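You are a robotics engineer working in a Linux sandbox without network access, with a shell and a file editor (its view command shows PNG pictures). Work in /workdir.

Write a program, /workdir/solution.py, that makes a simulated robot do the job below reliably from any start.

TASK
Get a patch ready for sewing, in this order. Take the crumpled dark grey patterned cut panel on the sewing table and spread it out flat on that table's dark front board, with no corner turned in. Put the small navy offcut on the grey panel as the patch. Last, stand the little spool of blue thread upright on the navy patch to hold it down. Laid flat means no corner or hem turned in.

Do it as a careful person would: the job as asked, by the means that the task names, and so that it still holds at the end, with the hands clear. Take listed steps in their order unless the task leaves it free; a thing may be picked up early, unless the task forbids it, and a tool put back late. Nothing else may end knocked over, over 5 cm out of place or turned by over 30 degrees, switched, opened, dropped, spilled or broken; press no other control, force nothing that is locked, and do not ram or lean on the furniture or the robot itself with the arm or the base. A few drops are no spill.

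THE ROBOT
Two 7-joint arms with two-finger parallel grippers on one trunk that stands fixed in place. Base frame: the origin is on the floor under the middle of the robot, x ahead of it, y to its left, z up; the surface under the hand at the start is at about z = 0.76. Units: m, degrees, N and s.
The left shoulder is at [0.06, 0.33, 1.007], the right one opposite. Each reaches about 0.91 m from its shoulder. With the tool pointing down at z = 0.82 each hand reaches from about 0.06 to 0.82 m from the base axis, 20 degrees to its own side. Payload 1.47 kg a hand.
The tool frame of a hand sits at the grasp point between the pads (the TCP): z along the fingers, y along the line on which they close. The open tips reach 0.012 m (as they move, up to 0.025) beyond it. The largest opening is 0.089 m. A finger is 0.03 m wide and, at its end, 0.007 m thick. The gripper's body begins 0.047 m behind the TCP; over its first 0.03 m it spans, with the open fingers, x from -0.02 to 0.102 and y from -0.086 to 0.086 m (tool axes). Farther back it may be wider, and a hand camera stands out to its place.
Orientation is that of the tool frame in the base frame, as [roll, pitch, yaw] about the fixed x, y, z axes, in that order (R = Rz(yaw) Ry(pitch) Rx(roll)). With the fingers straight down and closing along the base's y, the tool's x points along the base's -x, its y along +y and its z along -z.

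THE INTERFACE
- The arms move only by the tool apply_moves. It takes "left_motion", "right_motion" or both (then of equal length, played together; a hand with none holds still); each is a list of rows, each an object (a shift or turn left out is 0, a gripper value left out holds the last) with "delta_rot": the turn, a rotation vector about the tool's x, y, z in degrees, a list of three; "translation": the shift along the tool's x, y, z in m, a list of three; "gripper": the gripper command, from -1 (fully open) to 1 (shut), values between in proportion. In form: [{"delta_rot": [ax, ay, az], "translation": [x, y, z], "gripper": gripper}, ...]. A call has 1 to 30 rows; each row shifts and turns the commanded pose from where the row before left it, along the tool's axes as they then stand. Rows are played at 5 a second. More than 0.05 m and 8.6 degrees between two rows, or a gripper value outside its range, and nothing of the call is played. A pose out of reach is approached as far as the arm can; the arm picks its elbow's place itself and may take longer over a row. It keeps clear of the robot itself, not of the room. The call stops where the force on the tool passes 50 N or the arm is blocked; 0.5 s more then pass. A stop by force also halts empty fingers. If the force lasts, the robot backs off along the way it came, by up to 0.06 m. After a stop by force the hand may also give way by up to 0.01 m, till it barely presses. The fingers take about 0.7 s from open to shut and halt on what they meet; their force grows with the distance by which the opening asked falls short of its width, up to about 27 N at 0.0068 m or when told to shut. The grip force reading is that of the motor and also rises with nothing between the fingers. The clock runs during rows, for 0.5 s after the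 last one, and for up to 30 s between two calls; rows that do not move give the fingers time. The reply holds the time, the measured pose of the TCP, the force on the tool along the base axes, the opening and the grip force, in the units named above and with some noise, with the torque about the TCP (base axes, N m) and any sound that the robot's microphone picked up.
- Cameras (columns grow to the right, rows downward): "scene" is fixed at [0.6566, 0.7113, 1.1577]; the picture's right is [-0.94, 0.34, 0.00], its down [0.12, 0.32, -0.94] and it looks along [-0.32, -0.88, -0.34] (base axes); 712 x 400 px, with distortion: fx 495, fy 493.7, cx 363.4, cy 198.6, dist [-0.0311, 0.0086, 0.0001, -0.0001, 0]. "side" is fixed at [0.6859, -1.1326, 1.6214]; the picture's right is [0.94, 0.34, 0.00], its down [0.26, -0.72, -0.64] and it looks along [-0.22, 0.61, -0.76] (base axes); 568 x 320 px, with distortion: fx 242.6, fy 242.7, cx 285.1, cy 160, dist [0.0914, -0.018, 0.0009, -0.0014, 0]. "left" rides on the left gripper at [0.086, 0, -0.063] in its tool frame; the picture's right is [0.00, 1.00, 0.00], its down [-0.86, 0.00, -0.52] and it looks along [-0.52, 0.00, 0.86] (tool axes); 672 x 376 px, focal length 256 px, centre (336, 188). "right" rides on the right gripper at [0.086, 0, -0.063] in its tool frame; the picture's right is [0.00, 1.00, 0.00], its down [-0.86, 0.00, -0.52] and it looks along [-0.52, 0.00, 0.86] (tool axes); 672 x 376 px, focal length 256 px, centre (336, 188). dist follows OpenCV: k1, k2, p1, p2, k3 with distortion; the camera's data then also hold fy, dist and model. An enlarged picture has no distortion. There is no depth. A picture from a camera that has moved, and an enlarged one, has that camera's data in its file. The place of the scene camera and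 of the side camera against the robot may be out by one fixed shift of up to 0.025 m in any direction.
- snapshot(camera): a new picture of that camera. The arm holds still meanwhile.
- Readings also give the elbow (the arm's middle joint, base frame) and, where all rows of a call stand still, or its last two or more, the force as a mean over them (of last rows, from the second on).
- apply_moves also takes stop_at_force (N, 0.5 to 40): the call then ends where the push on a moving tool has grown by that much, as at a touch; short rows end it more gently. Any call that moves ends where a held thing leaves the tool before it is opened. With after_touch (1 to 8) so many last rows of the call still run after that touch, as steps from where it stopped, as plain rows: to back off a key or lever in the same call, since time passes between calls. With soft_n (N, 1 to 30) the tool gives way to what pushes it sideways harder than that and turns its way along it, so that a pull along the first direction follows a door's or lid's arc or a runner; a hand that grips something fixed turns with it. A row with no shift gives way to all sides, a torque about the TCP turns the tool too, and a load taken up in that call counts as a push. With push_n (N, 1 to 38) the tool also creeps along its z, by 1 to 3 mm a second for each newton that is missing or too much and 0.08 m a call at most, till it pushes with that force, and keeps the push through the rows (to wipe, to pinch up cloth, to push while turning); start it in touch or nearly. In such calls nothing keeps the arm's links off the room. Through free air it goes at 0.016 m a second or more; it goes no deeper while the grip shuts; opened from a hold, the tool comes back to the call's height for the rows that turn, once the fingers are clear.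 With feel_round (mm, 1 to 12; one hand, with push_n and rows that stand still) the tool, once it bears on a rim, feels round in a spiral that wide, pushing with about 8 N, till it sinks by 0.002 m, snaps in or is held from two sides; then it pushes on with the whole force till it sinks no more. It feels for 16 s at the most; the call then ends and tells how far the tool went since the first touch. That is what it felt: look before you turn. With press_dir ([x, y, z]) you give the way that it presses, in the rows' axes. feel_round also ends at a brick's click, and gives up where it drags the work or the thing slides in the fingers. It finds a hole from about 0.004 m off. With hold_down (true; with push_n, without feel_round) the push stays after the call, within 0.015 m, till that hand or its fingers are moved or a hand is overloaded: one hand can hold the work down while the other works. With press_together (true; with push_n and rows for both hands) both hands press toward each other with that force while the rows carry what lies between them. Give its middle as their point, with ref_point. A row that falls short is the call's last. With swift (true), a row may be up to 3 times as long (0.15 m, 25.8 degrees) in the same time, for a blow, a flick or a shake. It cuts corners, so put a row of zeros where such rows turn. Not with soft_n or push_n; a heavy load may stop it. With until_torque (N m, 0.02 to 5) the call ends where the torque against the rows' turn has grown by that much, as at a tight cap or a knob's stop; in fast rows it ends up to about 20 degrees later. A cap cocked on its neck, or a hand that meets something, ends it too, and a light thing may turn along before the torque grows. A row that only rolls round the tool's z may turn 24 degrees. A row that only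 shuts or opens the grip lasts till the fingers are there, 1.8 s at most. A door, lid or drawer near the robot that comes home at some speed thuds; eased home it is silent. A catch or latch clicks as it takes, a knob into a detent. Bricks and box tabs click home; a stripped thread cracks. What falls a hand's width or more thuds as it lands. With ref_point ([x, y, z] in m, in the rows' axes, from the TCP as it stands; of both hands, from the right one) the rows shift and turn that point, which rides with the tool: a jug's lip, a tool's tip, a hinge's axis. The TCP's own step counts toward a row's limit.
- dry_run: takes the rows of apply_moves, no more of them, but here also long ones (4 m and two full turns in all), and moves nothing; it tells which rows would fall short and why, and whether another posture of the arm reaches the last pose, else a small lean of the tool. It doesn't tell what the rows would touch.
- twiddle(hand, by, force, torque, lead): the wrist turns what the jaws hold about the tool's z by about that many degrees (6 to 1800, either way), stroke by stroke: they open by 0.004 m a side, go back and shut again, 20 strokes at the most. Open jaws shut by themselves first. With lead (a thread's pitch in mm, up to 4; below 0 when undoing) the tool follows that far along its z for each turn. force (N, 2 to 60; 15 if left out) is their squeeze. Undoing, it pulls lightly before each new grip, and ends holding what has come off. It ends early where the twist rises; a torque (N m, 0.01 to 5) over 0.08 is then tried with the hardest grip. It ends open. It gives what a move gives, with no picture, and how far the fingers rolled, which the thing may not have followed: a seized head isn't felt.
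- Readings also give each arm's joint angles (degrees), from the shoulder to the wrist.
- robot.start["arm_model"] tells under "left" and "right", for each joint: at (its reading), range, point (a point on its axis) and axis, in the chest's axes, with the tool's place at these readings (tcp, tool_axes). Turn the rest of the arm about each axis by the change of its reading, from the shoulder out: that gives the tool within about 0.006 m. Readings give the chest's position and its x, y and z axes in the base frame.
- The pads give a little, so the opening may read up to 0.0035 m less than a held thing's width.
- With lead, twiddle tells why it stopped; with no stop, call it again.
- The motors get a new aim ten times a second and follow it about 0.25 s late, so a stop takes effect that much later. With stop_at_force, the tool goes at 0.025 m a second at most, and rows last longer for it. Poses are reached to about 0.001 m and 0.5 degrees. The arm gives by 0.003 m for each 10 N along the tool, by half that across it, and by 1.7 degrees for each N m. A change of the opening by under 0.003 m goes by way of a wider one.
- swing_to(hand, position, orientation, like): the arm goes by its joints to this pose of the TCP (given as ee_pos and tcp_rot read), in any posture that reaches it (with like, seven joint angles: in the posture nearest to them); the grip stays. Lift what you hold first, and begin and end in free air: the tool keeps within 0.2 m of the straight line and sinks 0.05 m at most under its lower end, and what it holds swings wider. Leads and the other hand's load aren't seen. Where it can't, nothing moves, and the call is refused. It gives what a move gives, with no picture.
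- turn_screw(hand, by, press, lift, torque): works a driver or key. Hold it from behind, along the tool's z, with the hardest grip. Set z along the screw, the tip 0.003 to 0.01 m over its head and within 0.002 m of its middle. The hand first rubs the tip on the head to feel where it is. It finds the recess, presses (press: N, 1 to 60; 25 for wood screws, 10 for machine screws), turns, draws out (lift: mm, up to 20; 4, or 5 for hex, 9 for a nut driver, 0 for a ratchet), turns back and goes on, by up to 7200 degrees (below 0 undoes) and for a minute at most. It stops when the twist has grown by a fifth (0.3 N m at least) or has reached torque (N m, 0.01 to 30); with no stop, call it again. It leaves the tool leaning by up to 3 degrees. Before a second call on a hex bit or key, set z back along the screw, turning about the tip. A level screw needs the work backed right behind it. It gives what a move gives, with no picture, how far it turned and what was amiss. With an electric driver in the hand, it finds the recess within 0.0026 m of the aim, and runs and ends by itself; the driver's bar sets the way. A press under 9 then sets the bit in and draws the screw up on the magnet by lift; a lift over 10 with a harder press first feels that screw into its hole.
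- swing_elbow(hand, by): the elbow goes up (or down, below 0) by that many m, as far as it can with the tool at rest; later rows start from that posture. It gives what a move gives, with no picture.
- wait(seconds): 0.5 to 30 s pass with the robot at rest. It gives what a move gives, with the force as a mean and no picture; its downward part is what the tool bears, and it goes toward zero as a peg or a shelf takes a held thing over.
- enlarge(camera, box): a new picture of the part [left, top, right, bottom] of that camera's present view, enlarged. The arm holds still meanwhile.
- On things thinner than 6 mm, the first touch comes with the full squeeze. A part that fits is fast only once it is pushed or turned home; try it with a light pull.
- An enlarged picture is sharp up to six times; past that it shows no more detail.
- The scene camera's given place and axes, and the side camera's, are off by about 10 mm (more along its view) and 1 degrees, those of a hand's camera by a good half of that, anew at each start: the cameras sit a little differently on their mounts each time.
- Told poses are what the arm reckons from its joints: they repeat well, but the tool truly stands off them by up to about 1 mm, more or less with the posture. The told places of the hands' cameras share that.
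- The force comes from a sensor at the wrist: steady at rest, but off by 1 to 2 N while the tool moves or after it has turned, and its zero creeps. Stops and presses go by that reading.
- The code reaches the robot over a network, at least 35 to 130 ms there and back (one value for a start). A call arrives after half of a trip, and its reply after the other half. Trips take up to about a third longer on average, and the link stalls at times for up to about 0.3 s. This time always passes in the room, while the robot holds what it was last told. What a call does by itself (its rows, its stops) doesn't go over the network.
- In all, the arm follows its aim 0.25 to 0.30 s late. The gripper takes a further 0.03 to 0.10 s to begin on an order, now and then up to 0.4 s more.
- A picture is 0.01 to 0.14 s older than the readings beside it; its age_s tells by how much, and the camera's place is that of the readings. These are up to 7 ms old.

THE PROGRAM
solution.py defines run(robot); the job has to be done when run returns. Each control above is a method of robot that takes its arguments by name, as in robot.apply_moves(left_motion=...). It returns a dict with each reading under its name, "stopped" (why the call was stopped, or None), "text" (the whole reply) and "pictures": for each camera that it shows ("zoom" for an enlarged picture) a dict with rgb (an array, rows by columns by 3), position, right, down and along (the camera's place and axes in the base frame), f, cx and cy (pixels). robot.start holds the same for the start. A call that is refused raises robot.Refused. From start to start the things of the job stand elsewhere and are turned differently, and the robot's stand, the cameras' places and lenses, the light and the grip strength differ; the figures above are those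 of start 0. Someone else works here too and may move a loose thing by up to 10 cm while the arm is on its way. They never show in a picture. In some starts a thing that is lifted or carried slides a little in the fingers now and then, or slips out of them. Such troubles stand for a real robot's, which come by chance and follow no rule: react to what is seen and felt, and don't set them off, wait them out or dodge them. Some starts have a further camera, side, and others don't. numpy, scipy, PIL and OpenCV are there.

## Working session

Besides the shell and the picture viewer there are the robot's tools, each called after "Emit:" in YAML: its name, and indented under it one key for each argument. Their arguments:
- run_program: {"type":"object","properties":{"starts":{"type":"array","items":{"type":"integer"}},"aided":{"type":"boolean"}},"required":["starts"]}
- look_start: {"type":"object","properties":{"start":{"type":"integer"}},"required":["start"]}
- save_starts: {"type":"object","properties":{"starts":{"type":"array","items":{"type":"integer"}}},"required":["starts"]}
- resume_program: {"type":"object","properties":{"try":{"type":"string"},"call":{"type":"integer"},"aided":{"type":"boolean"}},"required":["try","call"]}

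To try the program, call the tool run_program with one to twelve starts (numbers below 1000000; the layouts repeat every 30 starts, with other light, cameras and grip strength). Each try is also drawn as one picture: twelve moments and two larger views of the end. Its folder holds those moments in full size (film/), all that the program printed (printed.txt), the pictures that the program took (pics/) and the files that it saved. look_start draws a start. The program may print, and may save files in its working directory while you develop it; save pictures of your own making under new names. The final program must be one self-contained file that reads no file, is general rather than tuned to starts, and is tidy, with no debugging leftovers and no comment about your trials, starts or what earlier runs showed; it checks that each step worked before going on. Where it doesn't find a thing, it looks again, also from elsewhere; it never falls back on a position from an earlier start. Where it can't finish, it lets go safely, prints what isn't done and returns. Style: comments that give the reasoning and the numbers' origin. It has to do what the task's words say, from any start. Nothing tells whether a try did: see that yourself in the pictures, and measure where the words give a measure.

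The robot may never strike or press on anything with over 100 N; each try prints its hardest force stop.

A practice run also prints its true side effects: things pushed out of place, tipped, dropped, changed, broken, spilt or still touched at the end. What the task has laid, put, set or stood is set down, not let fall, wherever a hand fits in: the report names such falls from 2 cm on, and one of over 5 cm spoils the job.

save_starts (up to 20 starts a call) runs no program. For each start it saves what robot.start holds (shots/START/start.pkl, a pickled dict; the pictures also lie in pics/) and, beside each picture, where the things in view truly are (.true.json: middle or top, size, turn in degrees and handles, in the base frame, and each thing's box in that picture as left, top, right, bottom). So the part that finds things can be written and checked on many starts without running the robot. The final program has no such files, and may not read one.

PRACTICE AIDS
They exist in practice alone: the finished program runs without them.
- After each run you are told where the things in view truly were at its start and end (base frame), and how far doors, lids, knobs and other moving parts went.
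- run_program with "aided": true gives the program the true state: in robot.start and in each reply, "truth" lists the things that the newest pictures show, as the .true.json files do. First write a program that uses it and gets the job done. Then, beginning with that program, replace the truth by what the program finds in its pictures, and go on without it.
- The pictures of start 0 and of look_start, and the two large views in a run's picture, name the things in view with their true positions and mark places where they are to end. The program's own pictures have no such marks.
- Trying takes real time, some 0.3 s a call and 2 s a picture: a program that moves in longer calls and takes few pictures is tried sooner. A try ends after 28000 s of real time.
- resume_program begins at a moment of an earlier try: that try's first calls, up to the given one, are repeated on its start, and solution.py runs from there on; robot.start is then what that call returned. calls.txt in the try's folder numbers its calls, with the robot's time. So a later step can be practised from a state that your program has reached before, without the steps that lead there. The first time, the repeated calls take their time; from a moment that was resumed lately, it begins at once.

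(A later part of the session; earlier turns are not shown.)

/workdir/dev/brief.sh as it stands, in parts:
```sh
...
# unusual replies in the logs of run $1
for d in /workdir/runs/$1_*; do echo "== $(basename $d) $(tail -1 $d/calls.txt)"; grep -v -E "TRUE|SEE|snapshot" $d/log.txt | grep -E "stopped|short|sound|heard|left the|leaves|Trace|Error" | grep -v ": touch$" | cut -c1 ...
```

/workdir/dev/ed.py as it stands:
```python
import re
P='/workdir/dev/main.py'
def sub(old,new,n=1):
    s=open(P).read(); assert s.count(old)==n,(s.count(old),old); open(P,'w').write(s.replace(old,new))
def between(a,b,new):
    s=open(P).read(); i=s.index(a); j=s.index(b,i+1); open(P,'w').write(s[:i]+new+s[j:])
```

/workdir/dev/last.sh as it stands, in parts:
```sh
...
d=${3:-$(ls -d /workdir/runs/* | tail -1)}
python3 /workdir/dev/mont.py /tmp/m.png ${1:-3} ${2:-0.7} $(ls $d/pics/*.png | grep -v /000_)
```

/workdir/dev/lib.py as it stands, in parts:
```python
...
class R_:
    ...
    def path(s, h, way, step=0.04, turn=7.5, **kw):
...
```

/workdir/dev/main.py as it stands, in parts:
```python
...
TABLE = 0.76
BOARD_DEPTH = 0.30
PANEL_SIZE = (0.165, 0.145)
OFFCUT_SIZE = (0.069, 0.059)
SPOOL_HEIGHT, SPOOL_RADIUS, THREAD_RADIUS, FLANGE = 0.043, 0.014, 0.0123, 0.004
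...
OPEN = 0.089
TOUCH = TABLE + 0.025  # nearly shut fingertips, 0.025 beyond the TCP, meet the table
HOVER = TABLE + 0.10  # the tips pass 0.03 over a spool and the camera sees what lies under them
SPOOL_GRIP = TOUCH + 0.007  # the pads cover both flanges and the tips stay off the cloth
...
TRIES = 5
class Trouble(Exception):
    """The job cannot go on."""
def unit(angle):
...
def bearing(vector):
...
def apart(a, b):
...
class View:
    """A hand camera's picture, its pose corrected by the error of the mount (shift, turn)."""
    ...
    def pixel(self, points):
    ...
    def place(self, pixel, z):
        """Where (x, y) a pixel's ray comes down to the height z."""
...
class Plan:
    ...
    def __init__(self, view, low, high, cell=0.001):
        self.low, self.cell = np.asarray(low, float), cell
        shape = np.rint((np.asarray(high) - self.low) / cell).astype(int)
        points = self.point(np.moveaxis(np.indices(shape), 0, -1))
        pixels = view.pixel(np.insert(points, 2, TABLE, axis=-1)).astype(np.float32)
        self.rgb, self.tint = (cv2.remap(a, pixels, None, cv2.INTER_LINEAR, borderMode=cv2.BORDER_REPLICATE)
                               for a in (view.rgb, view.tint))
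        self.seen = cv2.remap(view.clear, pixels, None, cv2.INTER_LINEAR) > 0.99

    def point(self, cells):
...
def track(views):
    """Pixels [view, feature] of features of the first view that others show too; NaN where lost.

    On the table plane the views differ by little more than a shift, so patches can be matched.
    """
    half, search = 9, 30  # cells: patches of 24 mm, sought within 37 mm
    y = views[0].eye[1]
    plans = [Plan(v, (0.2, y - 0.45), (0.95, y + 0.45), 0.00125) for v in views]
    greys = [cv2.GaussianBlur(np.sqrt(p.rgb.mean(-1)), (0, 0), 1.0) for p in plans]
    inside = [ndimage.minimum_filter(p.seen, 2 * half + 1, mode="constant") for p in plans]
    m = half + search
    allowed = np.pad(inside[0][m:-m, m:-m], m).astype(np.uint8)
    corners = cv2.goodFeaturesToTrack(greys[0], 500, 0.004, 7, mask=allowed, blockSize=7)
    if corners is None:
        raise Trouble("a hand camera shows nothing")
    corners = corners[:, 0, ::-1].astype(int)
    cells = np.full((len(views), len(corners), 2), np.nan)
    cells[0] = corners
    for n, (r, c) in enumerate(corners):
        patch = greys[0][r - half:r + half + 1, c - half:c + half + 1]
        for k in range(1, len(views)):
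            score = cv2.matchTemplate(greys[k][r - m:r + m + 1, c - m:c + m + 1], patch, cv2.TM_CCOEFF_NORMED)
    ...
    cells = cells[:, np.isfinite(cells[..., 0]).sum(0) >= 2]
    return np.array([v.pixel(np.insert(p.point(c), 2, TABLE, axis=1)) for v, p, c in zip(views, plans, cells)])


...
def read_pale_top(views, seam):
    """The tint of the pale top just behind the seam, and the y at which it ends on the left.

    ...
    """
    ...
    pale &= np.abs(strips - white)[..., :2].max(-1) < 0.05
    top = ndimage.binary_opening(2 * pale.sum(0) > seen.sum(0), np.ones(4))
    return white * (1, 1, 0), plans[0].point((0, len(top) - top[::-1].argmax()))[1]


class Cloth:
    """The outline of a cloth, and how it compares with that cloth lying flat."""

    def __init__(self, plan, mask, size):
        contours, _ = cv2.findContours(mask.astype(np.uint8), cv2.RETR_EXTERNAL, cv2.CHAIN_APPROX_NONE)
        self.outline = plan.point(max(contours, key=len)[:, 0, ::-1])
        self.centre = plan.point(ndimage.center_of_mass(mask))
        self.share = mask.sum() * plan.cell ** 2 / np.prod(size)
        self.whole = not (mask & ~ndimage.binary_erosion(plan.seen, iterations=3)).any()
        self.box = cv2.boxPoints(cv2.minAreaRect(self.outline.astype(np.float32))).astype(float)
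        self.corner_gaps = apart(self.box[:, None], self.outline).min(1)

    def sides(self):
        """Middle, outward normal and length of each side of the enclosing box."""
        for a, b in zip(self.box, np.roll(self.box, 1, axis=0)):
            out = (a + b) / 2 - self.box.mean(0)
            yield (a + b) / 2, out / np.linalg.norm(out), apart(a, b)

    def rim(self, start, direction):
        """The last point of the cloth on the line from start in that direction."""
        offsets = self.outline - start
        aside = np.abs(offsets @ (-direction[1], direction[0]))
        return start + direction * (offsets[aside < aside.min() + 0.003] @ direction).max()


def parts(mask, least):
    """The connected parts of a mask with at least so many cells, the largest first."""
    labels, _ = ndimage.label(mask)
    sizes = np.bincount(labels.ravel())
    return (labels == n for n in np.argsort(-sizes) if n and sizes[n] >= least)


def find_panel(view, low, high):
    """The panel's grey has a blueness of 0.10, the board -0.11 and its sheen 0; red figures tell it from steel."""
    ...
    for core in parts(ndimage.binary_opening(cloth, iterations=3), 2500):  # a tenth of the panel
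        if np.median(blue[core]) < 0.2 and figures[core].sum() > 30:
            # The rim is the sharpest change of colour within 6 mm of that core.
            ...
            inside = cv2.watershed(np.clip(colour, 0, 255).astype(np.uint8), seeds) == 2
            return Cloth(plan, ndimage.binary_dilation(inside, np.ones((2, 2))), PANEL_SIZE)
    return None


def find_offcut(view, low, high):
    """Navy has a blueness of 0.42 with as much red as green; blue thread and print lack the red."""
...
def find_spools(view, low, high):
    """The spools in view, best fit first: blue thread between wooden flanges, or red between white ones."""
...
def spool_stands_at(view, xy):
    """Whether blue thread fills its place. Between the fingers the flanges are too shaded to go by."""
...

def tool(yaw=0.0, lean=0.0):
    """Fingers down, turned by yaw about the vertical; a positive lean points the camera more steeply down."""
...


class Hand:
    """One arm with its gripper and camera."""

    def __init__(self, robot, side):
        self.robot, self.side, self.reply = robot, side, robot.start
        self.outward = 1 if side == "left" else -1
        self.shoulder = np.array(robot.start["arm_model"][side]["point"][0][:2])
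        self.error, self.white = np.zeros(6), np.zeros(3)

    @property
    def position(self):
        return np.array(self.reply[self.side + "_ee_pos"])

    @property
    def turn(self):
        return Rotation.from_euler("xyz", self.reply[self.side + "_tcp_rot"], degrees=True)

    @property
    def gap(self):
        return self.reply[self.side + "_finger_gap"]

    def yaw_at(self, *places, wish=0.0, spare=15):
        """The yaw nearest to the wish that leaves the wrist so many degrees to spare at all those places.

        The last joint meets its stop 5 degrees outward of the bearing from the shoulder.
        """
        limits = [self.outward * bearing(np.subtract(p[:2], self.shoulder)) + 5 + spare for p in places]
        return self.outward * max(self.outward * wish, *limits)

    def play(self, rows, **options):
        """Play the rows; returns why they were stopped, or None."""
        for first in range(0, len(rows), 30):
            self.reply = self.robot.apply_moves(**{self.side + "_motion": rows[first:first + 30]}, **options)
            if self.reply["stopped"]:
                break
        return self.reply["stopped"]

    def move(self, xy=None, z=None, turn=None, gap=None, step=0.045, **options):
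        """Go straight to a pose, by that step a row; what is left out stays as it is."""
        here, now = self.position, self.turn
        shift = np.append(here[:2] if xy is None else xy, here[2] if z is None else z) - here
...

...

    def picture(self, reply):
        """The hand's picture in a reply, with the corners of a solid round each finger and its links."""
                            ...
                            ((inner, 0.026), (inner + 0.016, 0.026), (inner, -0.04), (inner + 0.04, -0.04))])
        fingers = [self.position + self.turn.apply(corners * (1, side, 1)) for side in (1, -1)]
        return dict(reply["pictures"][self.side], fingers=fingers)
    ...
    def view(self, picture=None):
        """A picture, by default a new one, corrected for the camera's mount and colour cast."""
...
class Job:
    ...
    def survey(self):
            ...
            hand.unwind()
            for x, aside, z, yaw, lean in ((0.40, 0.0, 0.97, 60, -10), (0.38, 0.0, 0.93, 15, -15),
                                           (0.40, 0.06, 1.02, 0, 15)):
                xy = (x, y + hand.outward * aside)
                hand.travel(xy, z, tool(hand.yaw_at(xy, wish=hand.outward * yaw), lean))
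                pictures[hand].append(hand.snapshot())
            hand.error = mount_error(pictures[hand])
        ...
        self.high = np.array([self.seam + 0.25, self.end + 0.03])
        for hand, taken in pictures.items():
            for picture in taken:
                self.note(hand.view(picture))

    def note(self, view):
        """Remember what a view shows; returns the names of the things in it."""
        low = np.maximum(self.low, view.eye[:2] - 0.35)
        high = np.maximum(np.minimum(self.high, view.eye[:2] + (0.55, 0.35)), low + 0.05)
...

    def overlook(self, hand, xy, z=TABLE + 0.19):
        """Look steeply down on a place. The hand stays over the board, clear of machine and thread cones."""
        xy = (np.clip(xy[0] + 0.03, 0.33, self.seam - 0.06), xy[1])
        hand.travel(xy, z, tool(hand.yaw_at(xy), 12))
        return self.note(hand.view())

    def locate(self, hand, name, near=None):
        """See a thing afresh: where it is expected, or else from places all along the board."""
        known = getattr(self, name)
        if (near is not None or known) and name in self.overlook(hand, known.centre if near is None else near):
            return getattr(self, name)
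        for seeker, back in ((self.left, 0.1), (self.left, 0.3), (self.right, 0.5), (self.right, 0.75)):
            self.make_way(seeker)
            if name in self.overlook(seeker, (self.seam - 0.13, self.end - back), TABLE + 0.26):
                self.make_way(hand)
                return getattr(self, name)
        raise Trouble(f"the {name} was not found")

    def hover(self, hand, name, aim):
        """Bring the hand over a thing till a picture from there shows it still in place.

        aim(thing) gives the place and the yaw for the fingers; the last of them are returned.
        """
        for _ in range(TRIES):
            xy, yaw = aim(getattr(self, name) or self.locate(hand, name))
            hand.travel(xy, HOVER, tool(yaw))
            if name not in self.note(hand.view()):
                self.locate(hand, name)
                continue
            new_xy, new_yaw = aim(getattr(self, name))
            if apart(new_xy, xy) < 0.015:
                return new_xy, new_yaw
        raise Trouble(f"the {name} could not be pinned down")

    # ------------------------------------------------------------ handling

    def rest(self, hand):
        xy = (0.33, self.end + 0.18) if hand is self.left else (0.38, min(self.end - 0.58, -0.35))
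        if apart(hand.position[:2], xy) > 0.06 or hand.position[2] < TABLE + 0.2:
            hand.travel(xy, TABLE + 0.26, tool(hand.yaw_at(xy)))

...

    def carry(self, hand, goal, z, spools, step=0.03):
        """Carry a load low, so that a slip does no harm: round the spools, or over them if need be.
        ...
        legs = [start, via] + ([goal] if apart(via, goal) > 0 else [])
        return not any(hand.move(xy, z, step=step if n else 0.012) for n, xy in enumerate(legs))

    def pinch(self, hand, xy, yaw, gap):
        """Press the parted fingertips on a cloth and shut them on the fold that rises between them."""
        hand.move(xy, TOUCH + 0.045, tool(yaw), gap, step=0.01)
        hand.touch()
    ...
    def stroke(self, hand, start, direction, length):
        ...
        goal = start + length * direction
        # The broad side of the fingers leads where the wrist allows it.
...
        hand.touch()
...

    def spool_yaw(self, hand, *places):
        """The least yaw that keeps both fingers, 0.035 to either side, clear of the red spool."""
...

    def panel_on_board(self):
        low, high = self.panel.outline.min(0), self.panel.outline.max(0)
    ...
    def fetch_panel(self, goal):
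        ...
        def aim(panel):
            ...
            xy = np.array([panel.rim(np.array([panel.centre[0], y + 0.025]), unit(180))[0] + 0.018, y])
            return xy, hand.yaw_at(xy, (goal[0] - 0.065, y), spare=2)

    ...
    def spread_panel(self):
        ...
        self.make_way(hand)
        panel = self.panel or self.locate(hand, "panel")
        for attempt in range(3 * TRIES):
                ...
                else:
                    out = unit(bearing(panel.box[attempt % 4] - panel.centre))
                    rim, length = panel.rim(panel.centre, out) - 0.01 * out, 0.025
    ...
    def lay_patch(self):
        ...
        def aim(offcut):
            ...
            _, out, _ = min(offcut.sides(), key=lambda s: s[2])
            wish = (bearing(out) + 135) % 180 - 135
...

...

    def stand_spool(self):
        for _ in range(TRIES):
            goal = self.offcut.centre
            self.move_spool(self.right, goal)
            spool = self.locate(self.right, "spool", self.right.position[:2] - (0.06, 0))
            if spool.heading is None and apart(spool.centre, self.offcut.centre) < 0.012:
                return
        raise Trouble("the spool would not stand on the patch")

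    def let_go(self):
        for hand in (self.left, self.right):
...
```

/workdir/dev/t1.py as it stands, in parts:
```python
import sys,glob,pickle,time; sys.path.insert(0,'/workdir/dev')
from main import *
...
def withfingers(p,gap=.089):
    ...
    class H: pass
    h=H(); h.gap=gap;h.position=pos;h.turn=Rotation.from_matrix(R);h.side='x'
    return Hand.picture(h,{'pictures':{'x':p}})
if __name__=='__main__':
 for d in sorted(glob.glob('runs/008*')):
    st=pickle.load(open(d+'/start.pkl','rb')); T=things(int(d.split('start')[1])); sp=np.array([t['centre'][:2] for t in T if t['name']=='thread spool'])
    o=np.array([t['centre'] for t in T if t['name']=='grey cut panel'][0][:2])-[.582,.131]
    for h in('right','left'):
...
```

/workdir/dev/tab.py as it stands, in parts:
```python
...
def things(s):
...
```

View /tmp/m.png

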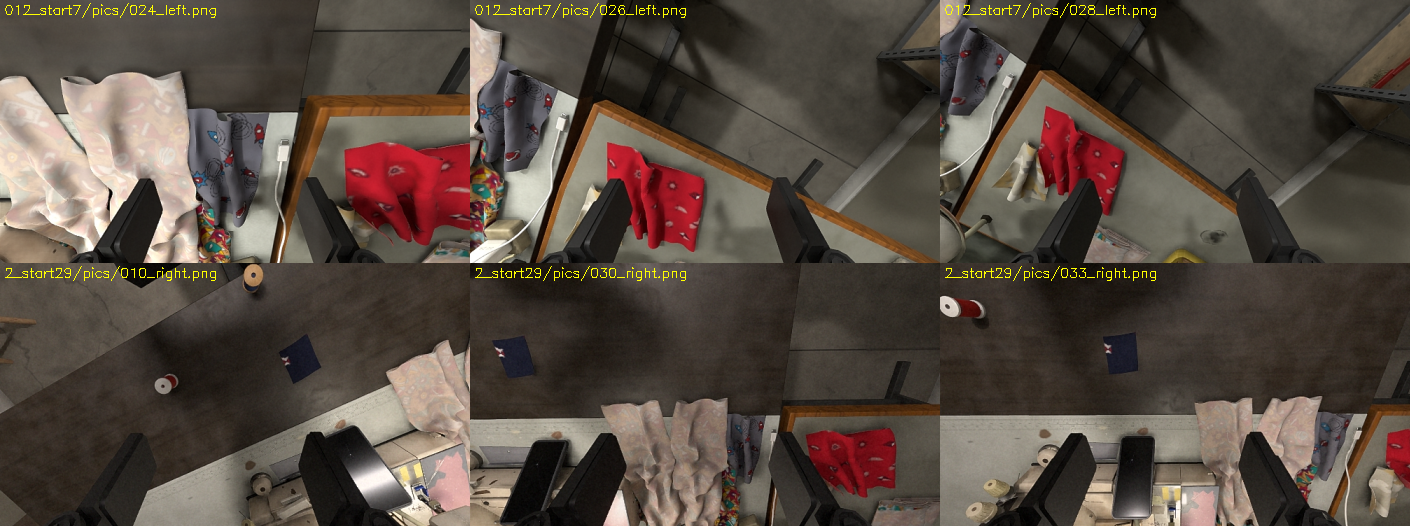

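```bash
cd /workdir && cat runs/012_start7/pics/024_left.json | cut -c1-700; echo; ls runs/012_start7/pics | head -30 | tr '\n' ' '; cat > dev/rv.py <<'E'
"""views of a logged run: views(dir) -> [(name, View, side, truth)]"""
import sys,glob,pickle,json,re,os; sys.path.insert(0,'/workdir/dev')
from main import *
from t1 import withfingers
def pics(d):
    gaps={'l':.089,'r':.089}; G=[]
    for l in open(d+'/log.txt'):
        m=re.match(r'\d+ [\d.]+ ([lr]) .* gap ([\d.]+)',l)
        if m: gaps[m[1]]=float(m[2])
        m=re.match(r'(\d+) snapshot (\w)',l)
        if m: G.append((int(m[1]),gaps.get(m[2])))
    F=[f for f in sorted(glob.glob(d+'/pics/*.png')) if '/000_' not in f]
    for f,(n,g) in zip(F,G):
        side=f.split('_')[-1][:-4]
        if side not in('left','right'): continue
        j=json.load(open(f[:-3]+'json')); j['rgb']=cv2.imread(f)[...,::-1].copy()
        yield n,side,withfingers(j,g)
def views(d):
    cal=pickle.load(open(d+'/cal.pkl','rb'))
    for n,side,p in pics(d):
        v=View(p,cal[side][0]); v.tint-=cal[side][1]; yield n,side,v
def offset(d):
    m=re.search(r'grey cut panel middle \[([-\d.]+), ([-\d.]+)',open(d+'/printed.txt').read()) if 0 else None
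    from tab import things
    s=int(d.split('start')[1])%30
    return np.array([t['centre'] for t in things(s) if t['name']=='grey cut panel'][0][:2])-[.582,.131]
def overlay(v,low,high,tag=''):
    im=v.rgb.astype(np.uint8).copy(); im[v.clear==0]//=2
    lo=np.maximum(low,v.eye[:2]-.35); hi=np.maximum(np.minimum(high,v.eye[:2]+(.55,.35)),lo+.05)
    for f,c in((find_panel,(0,255,0)),(find_offcut,(255,255,0))):
        P=f(v,lo,hi)
        if P: cv2.polylines(im,[v.pixel(np.insert(P.outline,2,TABLE,axis=1)).round().astype(np.int32)],True,c if P.whole else (255,0,255))
    for s in find_spools(v,lo,hi): cv2.circle(im,tuple(v.pixel(np.append(s.centre,.803 if s.heading is None else .774)).astype(int)),5,(0,255,255) if s.blue else (255,0,0),1)
    cv2.putText(im,tag,(4,16),0,.6,(255,255,0)); return im
def sheet(ims,cols=3,scale=.7):
    ims=[cv2.resize(i,(int(672*scale),int(376*scale)),interpolation=cv2.INTER_AREA) for i in ims]
    while len(ims)%cols: ims.append(ims[0]*0)
    cv2.imwrite('/tmp/m.png',np.vstack([np.hstack(ims[i:i+cols]) for i in range(0,len(ims),cols)])[...,::-1])
if __name__=='__main__':
    ims=[]
    for a in sys.argv[1:]:
        r,s,ns=a.split(':'); d=f'/workdir/runs/{r}_start{s}'; o=offset(d); ns=[int(n) for n in ns.split(',')]
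        ims+=[overlay(v,o+[.185,-1],o+[.755,.245],f'{s}:{n}') for n,side,v in views(d) if n in ns]
    sheet(ims)
E
grep snapshot runs/012_start7/log.txt | head -12 | tr '\n' ' '; python3 dev/rv.py 012:7:18,20,22 012:2:20 012:5:20 012:8:20
```

```text
{"position": [0.4864, 0.142, 0.9239], "right": [-0.0025, 1.0, 0.0055], "down": [0.8585, -0.0008, 0.5128], "along": [0.5128, 0.006, -0.8585], "f": 256.2, "cx": 336.0, "cy": 188.0, "age_s": 0.052}

000_left.json 000_left.png 000_right.json 000_right.png 000_scene.json 000_scene.png 000_side.json 000_side.png 001_right.json 001_right.png 006_right.json 006_right.png 008_right.json 008_right.png 011_right.json 011_right.png 012_left.json 012_left.png 017_left.json 017_left.png 019_left.json 019_left.png 021_left.json 021_left.png 024_left.json 024_left.png 026_left.json 026_left.png 028_left.json 028_left.png 1 snapshot right 5 snapshot right 7 snapshot right 9 snapshot right 10 snapshot left 14 snapshot left 16 snapshot left 18 snapshot left 20 snapshot left 22 snapshot left 24 snapshot left 26 snapshot left 
```

View /tmp/m.png

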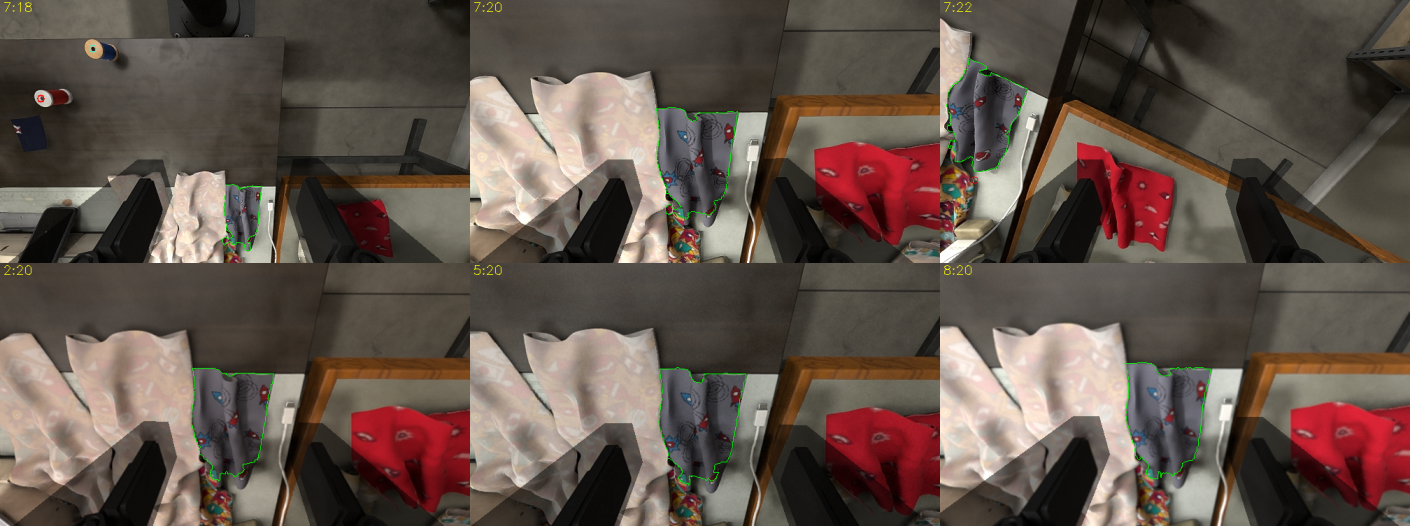

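```bash
cd /workdir && cp dev/main.py dev/main_012.py && cat > /tmp/p.py <<'E'
import sys; sys.path.insert(0,'/workdir/dev')
from ed import *
sub('''    top = ndimage.binary_opening(2 * pale.sum(0) > seen.sum(0), np.ones(4))
''','''    rim = seen & (strips[..., 0] - white[0] < -0.65) & (np.abs(strips[..., 1] - white[1] - 0.5) < 0.25)
    top, rim = (ndimage.binary_opening(2 * m.sum(0) > seen.sum(0), np.ones(4)) for m in (pale, rim))
    top &= np.cumsum(rim & (np.cumsum(top) > 0)) == 0  # beyond its orange wooden rim lies the next table
''')
between('class Cloth:','    def rim(','''class Cloth:
    """The outline of a cloth, and how it compares with that cloth lying flat."""

    def __init__(self, plan, mask, size):
        contours, _ = cv2.findContours(mask.astype(np.uint8), cv2.RETR_EXTERNAL, cv2.CHAIN_APPROX_NONE)
        cells = max(contours, key=len)[:, 0, ::-1]
        self.outline, self.centre = plan.point(cells), plan.point(ndimage.center_of_mass(mask))
        self.whole = ndimage.binary_erosion(plan.seen, iterations=3)[tuple(cells.T)].mean() > 0.95
        self.share = mask.sum() * plan.cell ** 2 / np.prod(size)
        self.box = cv2.boxPoints(cv2.minAreaRect(self.outline.astype(np.float32))).astype(float)
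        # The corners belong where the straight middle stretches of the edges meet.
        lines = []
        for middle, out, length in self.sides():
            along = np.array([-out[1], out[0]])
            u, v = (self.outline - middle) @ along, (self.outline - middle) @ out
            edge = (np.abs(u) < 0.3 * length) & (v > v.min() / 2)
            slope, shift = np.polyfit(u[edge], v[edge], 1) if edge.sum() > 5 else (0, 0)
            normal = out - np.clip(slope, -0.2, 0.2) * along
            lines.append(np.append(normal, -normal @ middle - shift))
        meets = np.cross(lines, np.roll(lines, -1, axis=0))
        self.corners = meets[:, :2] / meets[:, 2:]
        self.corner_gaps = apart(self.corners[:, None], self.outline).min(1)

    def sides(self):
        """Middle, outward normal and length of each side of the enclosing box."""
        for a, b in zip(self.box, np.roll(self.box, 1, axis=0)):
            yield (a + b) / 2, unit(bearing(a + b - 2 * self.box.mean(0))), apart(a, b)

    def depth(self, point):
        """How far inside the outline a point lies; negative outside."""
        return cv2.pointPolygonTest(self.outline.astype(np.float32), tuple(map(float, point)), True)

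''')
sub('''        if np.median(blue[core]) < 0.2 and figures[core].sum() > 30:''','''        if 0.05 < np.median(blue[core]) < 0.2 and 0.002 < figures[core].mean() < 0.3:''')
sub('''            return Cloth(plan, ndimage.binary_dilation(inside, np.ones((2, 2))), PANEL_SIZE)''','''            return Cloth(plan, inside, PANEL_SIZE)''')
sub('''np.insert(points, 2, TABLE, axis=-1)''','''np.insert(points, 2, CLOTH, axis=-1)''')
sub('''np.insert(p.point(c), 2, TABLE, axis=1)''','''np.insert(p.point(c), 2, CLOTH, axis=1)''')
sub('''BOARD_DEPTH = 0.30
''','''CLOTH = TABLE + 0.002  # the face of a cloth that lies flat
BOARD_DEPTH = 0.30
''')
between('def tool(','    def picture(','''class Hand:
    """One arm with its gripper and camera.

    The fingers point down. At yaw 0 they close along y, with the camera on the robot's side;
    a positive lean points the camera more steeply down.
    """

    def __init__(self, robot, side):
        self.robot, self.side, self.reply = robot, side, robot.start
        self.outward = 1 if side == "left" else -1
        self.shoulder = np.array(robot.start["arm_model"][side]["point"][0][:2])
        self.error, self.white = np.zeros(6), np.zeros(3)

    @property
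    def position(self):
        return np.array(self.reply[self.side + "_ee_pos"])

    @property
    def angles(self):
        """Roll, pitch and yaw of the tool frame, counted without a jump over the range that the wrist covers."""
        least = np.array([0, -180, self.outward * 100])
        return (self.reply[self.side + "_tcp_rot"] - least) % 360 + least

    @property
    def gap(self):
        return self.reply[self.side + "_finger_gap"]

    def yaw_at(self, *places, wish=0.0, period=None, spare=2):
        """The yaw nearest to the wish that leaves the wrist so many degrees to spare at all those places.

        The last joint meets its stop 5 degrees outward of the bearing from the shoulder. With a
        period, the wish counts alike at such intervals, and the first one within reach is taken.
        """
        limit = max(self.outward * bearing(p - self.shoulder) for p in places) + 5 + spare
        wish *= self.outward
        if period:
            least = max(limit - 15, -45)
            wish = (wish - least) % period + least
        return self.outward * max(wish, limit)

    def play(self, rows, **options):
        """Play the rows; returns why they were stopped, or None."""
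        for first in range(0, len(rows), 30):
            self.reply = self.robot.apply_moves(**{self.side + "_motion": rows[first:first + 30]}, **options)
            if self.reply["stopped"]:
                break
        return self.reply["stopped"]

    def move(self, xy=None, z=None, yaw=None, lean=0.0, gap=None, step=0.045, **options):
        """Go straight to a pose, by that step a row; what is left out stays as it is."""
        here, now = self.position, self.angles
        shift = np.append(here[:2] if xy is None else xy, here[2] if z is None else z) - here
        then = now if yaw is None else np.array([180, -lean, 180 + yaw])
        count = int(max(np.linalg.norm(shift) / step, np.abs(then - now).sum() / 8.0)) + 1
        frames = Rotation.from_euler("xyz", np.linspace(now, then, count + 1), degrees=True)
        rows = [{"translation": frames[k].inv().apply(shift / count).tolist(),
                 "delta_rot": (frames[k].inv() * frames[k + 1]).as_rotvec(degrees=True).tolist()}
                for k in range(count)]
        if gap is not None:
            rows[0]["gripper"] = 1 - 2 * gap / OPEN
        return self.play(rows + [{"translation": [0, 0, 0]}], **options)  # the last row lets the arm settle

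    def rise(self):
        """Lift the hand clear of everything that stands on the board."""
        if self.position[2] < HOVER - 0.01:
            self.move(z=HOVER, step=0.02)

    def unwind(self):
        """In free air before the shoulder, put the elbow straight up: the posture that yaw_at counts on."""
        xy, z = self.shoulder + (0.29, 0), TABLE + 0.29
        self.rise()
        self.move(xy, z)
        with contextlib.suppress(self.robot.Refused):  # then the arm goes on as it is
            self.reply = self.robot.swing_to(hand=self.side, position=[*xy.tolist(), z],
                                             orientation=[180, 0, -120 * self.outward],
                                             like=[0, -35, 0, 138, 0, 77, -120])

    def travel(self, xy, z, yaw, lean=0.0, gap=OPEN):
        """Take the empty hand to a pose; if a joint runs into its stop, unwind the arm and go again."""
        for prepare in (self.rise, self.unwind):
            prepare()
            self.move(xy, z, yaw, lean, gap)
            if apart(self.position, [*xy, z]) < 0.006:
                return
        raise Trouble(f"the {self.side} hand cannot get to {np.round([*xy, z], 3)}")

    def grip(self, *gaps, **options):
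        """Take the fingers through these openings, one a row."""
        return self.play([{"gripper": float(1 - 2 * gap / OPEN)} for gap in gaps], **options)

    def touch(self, z=TOUCH):
        """Lower the hand till it, or what it holds, meets the surface expected at this TCP height."""
        if self.position[2] > z + 0.016:
            self.move(z=z + 0.012, step=0.015)
        for _ in range(3):  # the sensor's own error can end a descent early
            self.move(z=z - 0.008, step=0.005, stop_at_force=2.5)
            if self.position[2] < z + 0.006:
                break

''')
sub('''        fingers = [self.position + self.turn.apply(corners * (1, side, 1)) for side in (1, -1)]''','''        frame = Rotation.from_euler("xyz", self.angles, degrees=True)
        fingers = [self.position + frame.apply(corners * (1, side, 1)) for side in (1, -1)]''')
sub('''            for x, aside, z, yaw, lean in ((0.40, 0.0, 0.97, 60, -10), (0.38, 0.0, 0.93, 15, -15),
                                           (0.40, 0.06, 1.02, 0, 15)):
                xy = (x, y + hand.outward * aside)
                hand.travel(xy, z, tool(hand.yaw_at(xy, wish=hand.outward * yaw), lean))
''','''            for xy, z, yaw, lean in (((0.40, y), 0.97, 60, -10), ((0.38, y), 0.93, 15, -15),
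                                     ((0.36, y + 0.06), 1.05, 0, 15)):
                hand.travel(xy, z, hand.outward * yaw, lean)
''')
between('    def overlook(','    def carry(','''    def overlook(self, hand, xy, z=TABLE + 0.19):
        """Look steeply down on a place. The hand stays over the board, clear of machine and thread cones."""
        xy = (np.clip(xy[0] + 0.03, 0.32, self.seam - 0.06), xy[1])
        hand.travel(xy, z, hand.yaw_at(xy), 12)
        return self.note(hand.view())

    def search(self, name):
        """Look for a thing from places all along the board, first over its near half, then over its far one."""
        for x in (self.seam - 0.21, self.seam - 0.10):
            for hand, back in ((self.left, 0.1), (self.left, 0.3), (self.right, 0.5), (self.right, 0.7),
                               (self.right, 0.9)):
                self.make_way(hand)
                if name in self.overlook(hand, (x, self.end - back), TABLE + 0.26):
                    return True
        return False

    def locate(self, hand, name, near=None):
        """See a thing afresh: where it is expected, where it was last glimpsed, or else anywhere."""
        if near is None or name not in self.overlook(hand, near):
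            known = getattr(self, name)
            if not (known and name in self.overlook(hand, known.centre) or self.search(name)):
                raise Trouble(f"the {name} was not found")
            self.make_way(hand)
        return getattr(self, name)

    def hover(self, hand, name, aim):
        """Bring the hand over a thing till a picture from there shows it still in place.

        aim(thing) gives the place and the yaw for the fingers; the last of them are returned.
        """
        for _ in range(TRIES):
            xy, yaw = aim(getattr(self, name))
            hand.travel(xy, HOVER, yaw)
            if name not in self.note(hand.view()):
                self.locate(hand, name)
                continue
            new_xy, new_yaw = aim(getattr(self, name))
            if apart(new_xy, xy) < 0.015:
                if abs(new_yaw - yaw) > 10:  # a wide turn is made up here, where it sweeps nothing away
                    hand.travel(new_xy, HOVER, new_yaw)
                return new_xy, new_yaw
        raise Trouble(f"the {name} could not be pinned down")

    # ------------------------------------------------------------ handling

    def make_way(self, hand):
        """Take the other hand aside, 0.3 from the middle of where this one works."""
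        other, y = (self.right, min(self.end - 0.58, -0.35)) if hand is self.left else (self.left, self.end + 0.18)
        if apart(other.position, (0.34, y, TABLE + 0.26)) > 0.06:
            other.travel((0.34, y), TABLE + 0.26, other.yaw_at((0.34, y), spare=15))

''')
sub('''        for hand, taken in pictures.items():
            for picture in taken:
                self.note(hand.view(picture))
''','''        for hand, taken in pictures.items():
            for picture in taken:
                self.note(hand.view(picture))
        for name in ("panel", "offcut", "spool", "red_spool"):  # the red spool matters only as an obstacle
            if not getattr(self, name) and not self.search(name) and name != "red_spool":
                raise Trouble(f"the {name} was not found")
''')
sub('''        return not any(hand.move(xy, z, step=step if n else 0.012) for n, xy in enumerate(legs))''',
'''        return not any(hand.move(xy, z, step=0.03 if n else 0.012) for n, xy in enumerate(legs))''')
sub('def carry(self, hand, goal, z, spools, step=0.03):','def carry(self, hand, goal, z, spools):')
sub('hand.move(xy, TOUCH + 0.045, tool(yaw), gap, step=0.01)','hand.move(xy, TOUCH + 0.045, yaw, gap=gap, step=0.01)')
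sub('''hand.travel(start, HOVER, tool(hand.yaw_at(start, goal, wish=(bearing(direction) + 45) % 90 - 45, spare=2)), 0)''',
'''hand.travel(start, HOVER, hand.yaw_at(start, goal, wish=bearing(direction), period=90), gap=0)''')
sub('''        # The broad side of the fingers leads where the wrist allows it.
''','')
between('    def spool_yaw(','    def panel_on_board(','''    def free_spot(self):
        """A place for the blue spool just right of the panel's part of the board, away from other things."""
        spots = np.array([(self.seam - x, self.end - y) for y in (0.32, 0.34) for x in (0.15, 0.11, 0.19, 0.23)])
        room = np.min([apart(spots, t.centre) for t in (self.red_spool, self.offcut) if t], axis=0)
        return spots[np.argmax(np.minimum(room, 0.11))]

    def spool_yaw(self, hand, spool, goal):
        """The least yaw that keeps the hand off the red spool and, behind the seam, off the machine."""
        def cost(yaw):
            low_parts = [side * 0.035 * unit(yaw + 90) for side in (1, -1)]  # the fingers
            if spool.heading is not None:  # and the camera, when the hand leans back
                low_parts += [part - 0.11 * unit(yaw) for part in low_parts]
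            room = apart(spool.centre + low_parts, self.red_spool.centre).min() if self.red_spool else np.inf
            overhang = spool.centre[0] + 0.086 * abs(unit(yaw)[1]) - self.seam - 0.03
            return abs(yaw) + 5000 * max(0.055 - room, 0) + 1000 * max(overhang, 0)

        if spool.heading is None:
            yaws = [hand.yaw_at(spool.centre, goal, wish=hand.outward * w, spare=5) for w in range(-40, 141, 10)]
        else:
            yaws = [hand.yaw_at(spool.centre, goal, wish=spool.heading + w, period=360) for w in (0, 180)]
        return min((yaw for yaw in yaws if abs(yaw) < 270), key=cost)

    def move_spool(self, hand, goal):
        """Fetch the blue spool and stand it at the goal, or first just stand it up; then look at the outcome."""
        self.make_way(hand)
        xy, yaw = self.hover(hand, "spool", lambda s: (s.centre, self.spool_yaw(hand, s, goal)))
        if self.spool.heading is None:
            hand.move(xy, SPOOL_GRIP + SPOOL_HEIGHT, yaw, gap=SPOOL_GAP, step=0.01)
            hand.move(xy, SPOOL_GRIP, step=0.005, stop_at_force=5)
            if (hand.position[2] < SPOOL_GRIP + 0.005 and spool_stands_at(hand.view(), xy)
                    and self.take_spool(hand) and self.carry(hand, goal, SPOOL_GRIP + 0.013, [self.red_spool])):
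                hand.touch(SPOOL_GRIP)
        else:
            self.upend_spool(hand, xy, yaw)
        if hand.gap < SPOOL_GAP - 0.005:
            hand.grip(2 * SPOOL_RADIUS + 0.004, SPOOL_GAP, SPOOL_GAP)
        hand.rise()
        return self.locate(hand, "spool", hand.position[:2])

    def take_spool(self, hand):
        hand.grip(2 * SPOOL_RADIUS + 0.006, 0, 0)
        return hand.gap > SPOOL_RADIUS

    def upend_spool(self, hand, xy, yaw):
        """Grip a fallen spool leaning back by 25 degrees, and set it down leaning forward by 55.

        It would take 33 degrees to topple it, so it settles the last 10 by itself.
        """
        hand.move(xy - 0.008 * unit(yaw), TOUCH + 0.045, yaw, -25, SPOOL_GAP, step=0.01)
        hand.move(z=TOUCH + 0.016, step=0.005, stop_at_force=5)
        if hand.position[2] > TOUCH + 0.02:  # a finger has come down on it
            return
        hand.touch(TOUCH + 0.004)
        hand.move(z=hand.position[2] + 0.004)  # off any cloth, for the fingers lengthen as they shut
        if not self.take_spool(hand):
            return
        along_board = 90 * hand.outward  # there is room for the leaning wrist only that way
        if not (hand.move(z=TOUCH + 0.025, yaw=yaw) or hand.move(yaw=along_board)
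                or not self.carry(hand, self.free_spot(), TOUCH + 0.025, [self.red_spool])
                or hand.move(yaw=along_board, lean=55)):
            hand.touch(TOUCH + 0.009)

    # ------------------------------------------------------------ the steps

    def clear_lane(self):
        """The panel needs the last 0.275 of the board; a blue spool that stands there is set aside."""
        for _ in range(TRIES):
            if self.spool.centre[1] < self.end - 0.275:
                return
            self.move_spool(self.left, self.free_spot())
        raise Trouble("the blue spool is still in the panel's way")

    def panel_flat(self):
        return self.panel.share > 0.97 and self.panel.corner_gaps.max() < 0.009

''')
sub('''BERTH = ''','''SPOOL_GAP = 0.052  # 0.012 to spare on either side of a spool
BERTH = ''')
sub(', (goal[0] - 0.065, y), spare=2)',', (goal[0] - 0.065, y))')
sub('panel = self.panel or self.locate(hand, "panel")','panel = self.panel')
sub('panel.box[attempt % 4]','panel.corners[attempt % 4]')
sub('''            wish = (bearing(out) + 135) % 180 - 135
            return offcut.centre, hand.yaw_at(offcut.centre, self.panel.centre, wish=wish, spare=2)''','''            return offcut.centre, hand.yaw_at(offcut.centre, self.panel.centre, wish=bearing(out), period=180)''')
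between('    def stand_spool(','    def let_go(','''    def stand_spool(self):
        for _ in range(2 * TRIES):
            spool = self.move_spool(self.right, self.offcut.centre)
            if spool.heading is None and apart(spool.centre, self.offcut.centre) < 0.012:
                return
        raise Trouble("the spool would not stand on the patch")

''')
E
python3 /tmp/p.py; grep -n "tool(\|\.turn\|self.rest" dev/main.py; sed -i 's/h.turn=Rotation.from_matrix(R)/h.angles=Rotation.from_matrix(R).as_euler("xyz",degrees=True)/' dev/t1.py
cat > dev/t5.py <<'E'
import sys; sys.path.insert(0,'/workdir/dev')
from rv import *
np.set_printoptions(precision=0,suppress=True,linewidth=200)
for d in sorted(sum((glob.glob(f'/workdir/runs/{r}_*') for r in sys.argv[1:]),[])):
    o=offset(d); cal=pickle.load(open(d+'/cal.pkl','rb')); P=list(pics(d))
    V=[View(p,cal['left'][0]) for n,s,p in P if s=='left'][:4]
    w,end=read_pale_top(V,cal['seam']); s=f"{d[-11:]} seam {(cal['seam']-o[0])*1000:.0f} end {(end-o[1])*1000:.0f}"
    for n,side,v in list(views(d))[9:]:
        lo=np.maximum(o+[.185,-1],v.eye[:2]-.35); hi=np.maximum(np.minimum(o+[.755,.245],v.eye[:2]+(.55,.35)),lo+.05)
        p=find_panel(v,lo,hi); q=find_offcut(v,lo,hi)
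        if p and p.whole and p.share>.7: s+=f' P{p.share:.3f}/{p.corner_gaps.max()*1000:.0f}'
        if q and q.whole and v.eye[2]<1.05: s+=f' N{q.share:.2f}/{q.corner_gaps.max()*1000:.0f}'
    print(s[:260])
E
python3 dev/t5.py 009 012
```

```text
/009_start0 seam 504 end 212 P0.772/11 P1.016/9 N0.98/2 P1.014/9 N1.03/3 N1.06/3 N1.05/4 N1.06/3 N1.06/4 N1.06/3
009_start10 seam 504 end 210 N0.93/4 N0.94/4 P0.938/9 P1.013/9 N0.97/2 P1.018/11 N0.62/5 N0.63/4 P1.023/8 N0.80/5 N0.86/9 P1.024/10 N1.03/3 N1.04/3 P1.032/11 N1.04/4
009_start17 seam 504 end 210 P0.773/9 P1.020/9 P1.018/10 P1.026/9 P1.027/9 N0.98/2 P1.021/9 N1.05/4 P1.017/8 N0.69/8
/009_start3 seam 505 end 210 P0.760/11 P1.009/6 N0.99/2 P1.041/9 N1.03/3 P1.044/9 N0.68/7
/012_start1 seam 504 end 210
012_start14 seam 504 end 212 N0.94/3 P0.764/10 P1.029/9 N0.98/2 P1.018/8 N1.05/4 P1.019/7 N0.76/7
012_start16 seam 504 end 210 P0.793/10 P1.010/8 N0.98/2 P1.022/8 N1.04/4 P1.017/8 P1.024/11 P1.019/8 N1.03/3
012_start19 seam 502 end 210 N0.95/4 P0.891/9 P1.017/7 N0.96/3 P1.013/8 N1.00/3 P1.016/8 N0.64/7
/012_start2 seam 504 end 212 P0.747/10 P1.015/10 N0.97/3 P1.020/9 N1.01/4 P1.027/11 N1.02/4
012_start29 seam 506 end 208
/012_start5 seam 506 end 210 P0.766/10 P1.001/9 N0.98/2 P1.020/8 N1.03/4 P1.025/8 N1.02/3
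/012_start6 seam 506 end 212 P0.842/9 P1.017/8 N0.99/3 P1.025/9 N1.05/3 P1.027/9 N0.68/7
/012_start7 seam 506 end 210
/012_start8 seam 504 end 212 P0.770/13 P1.027/11 N0.98/3 P1.026/7 N1.05/4 P1.029/9 N0.68/8
```

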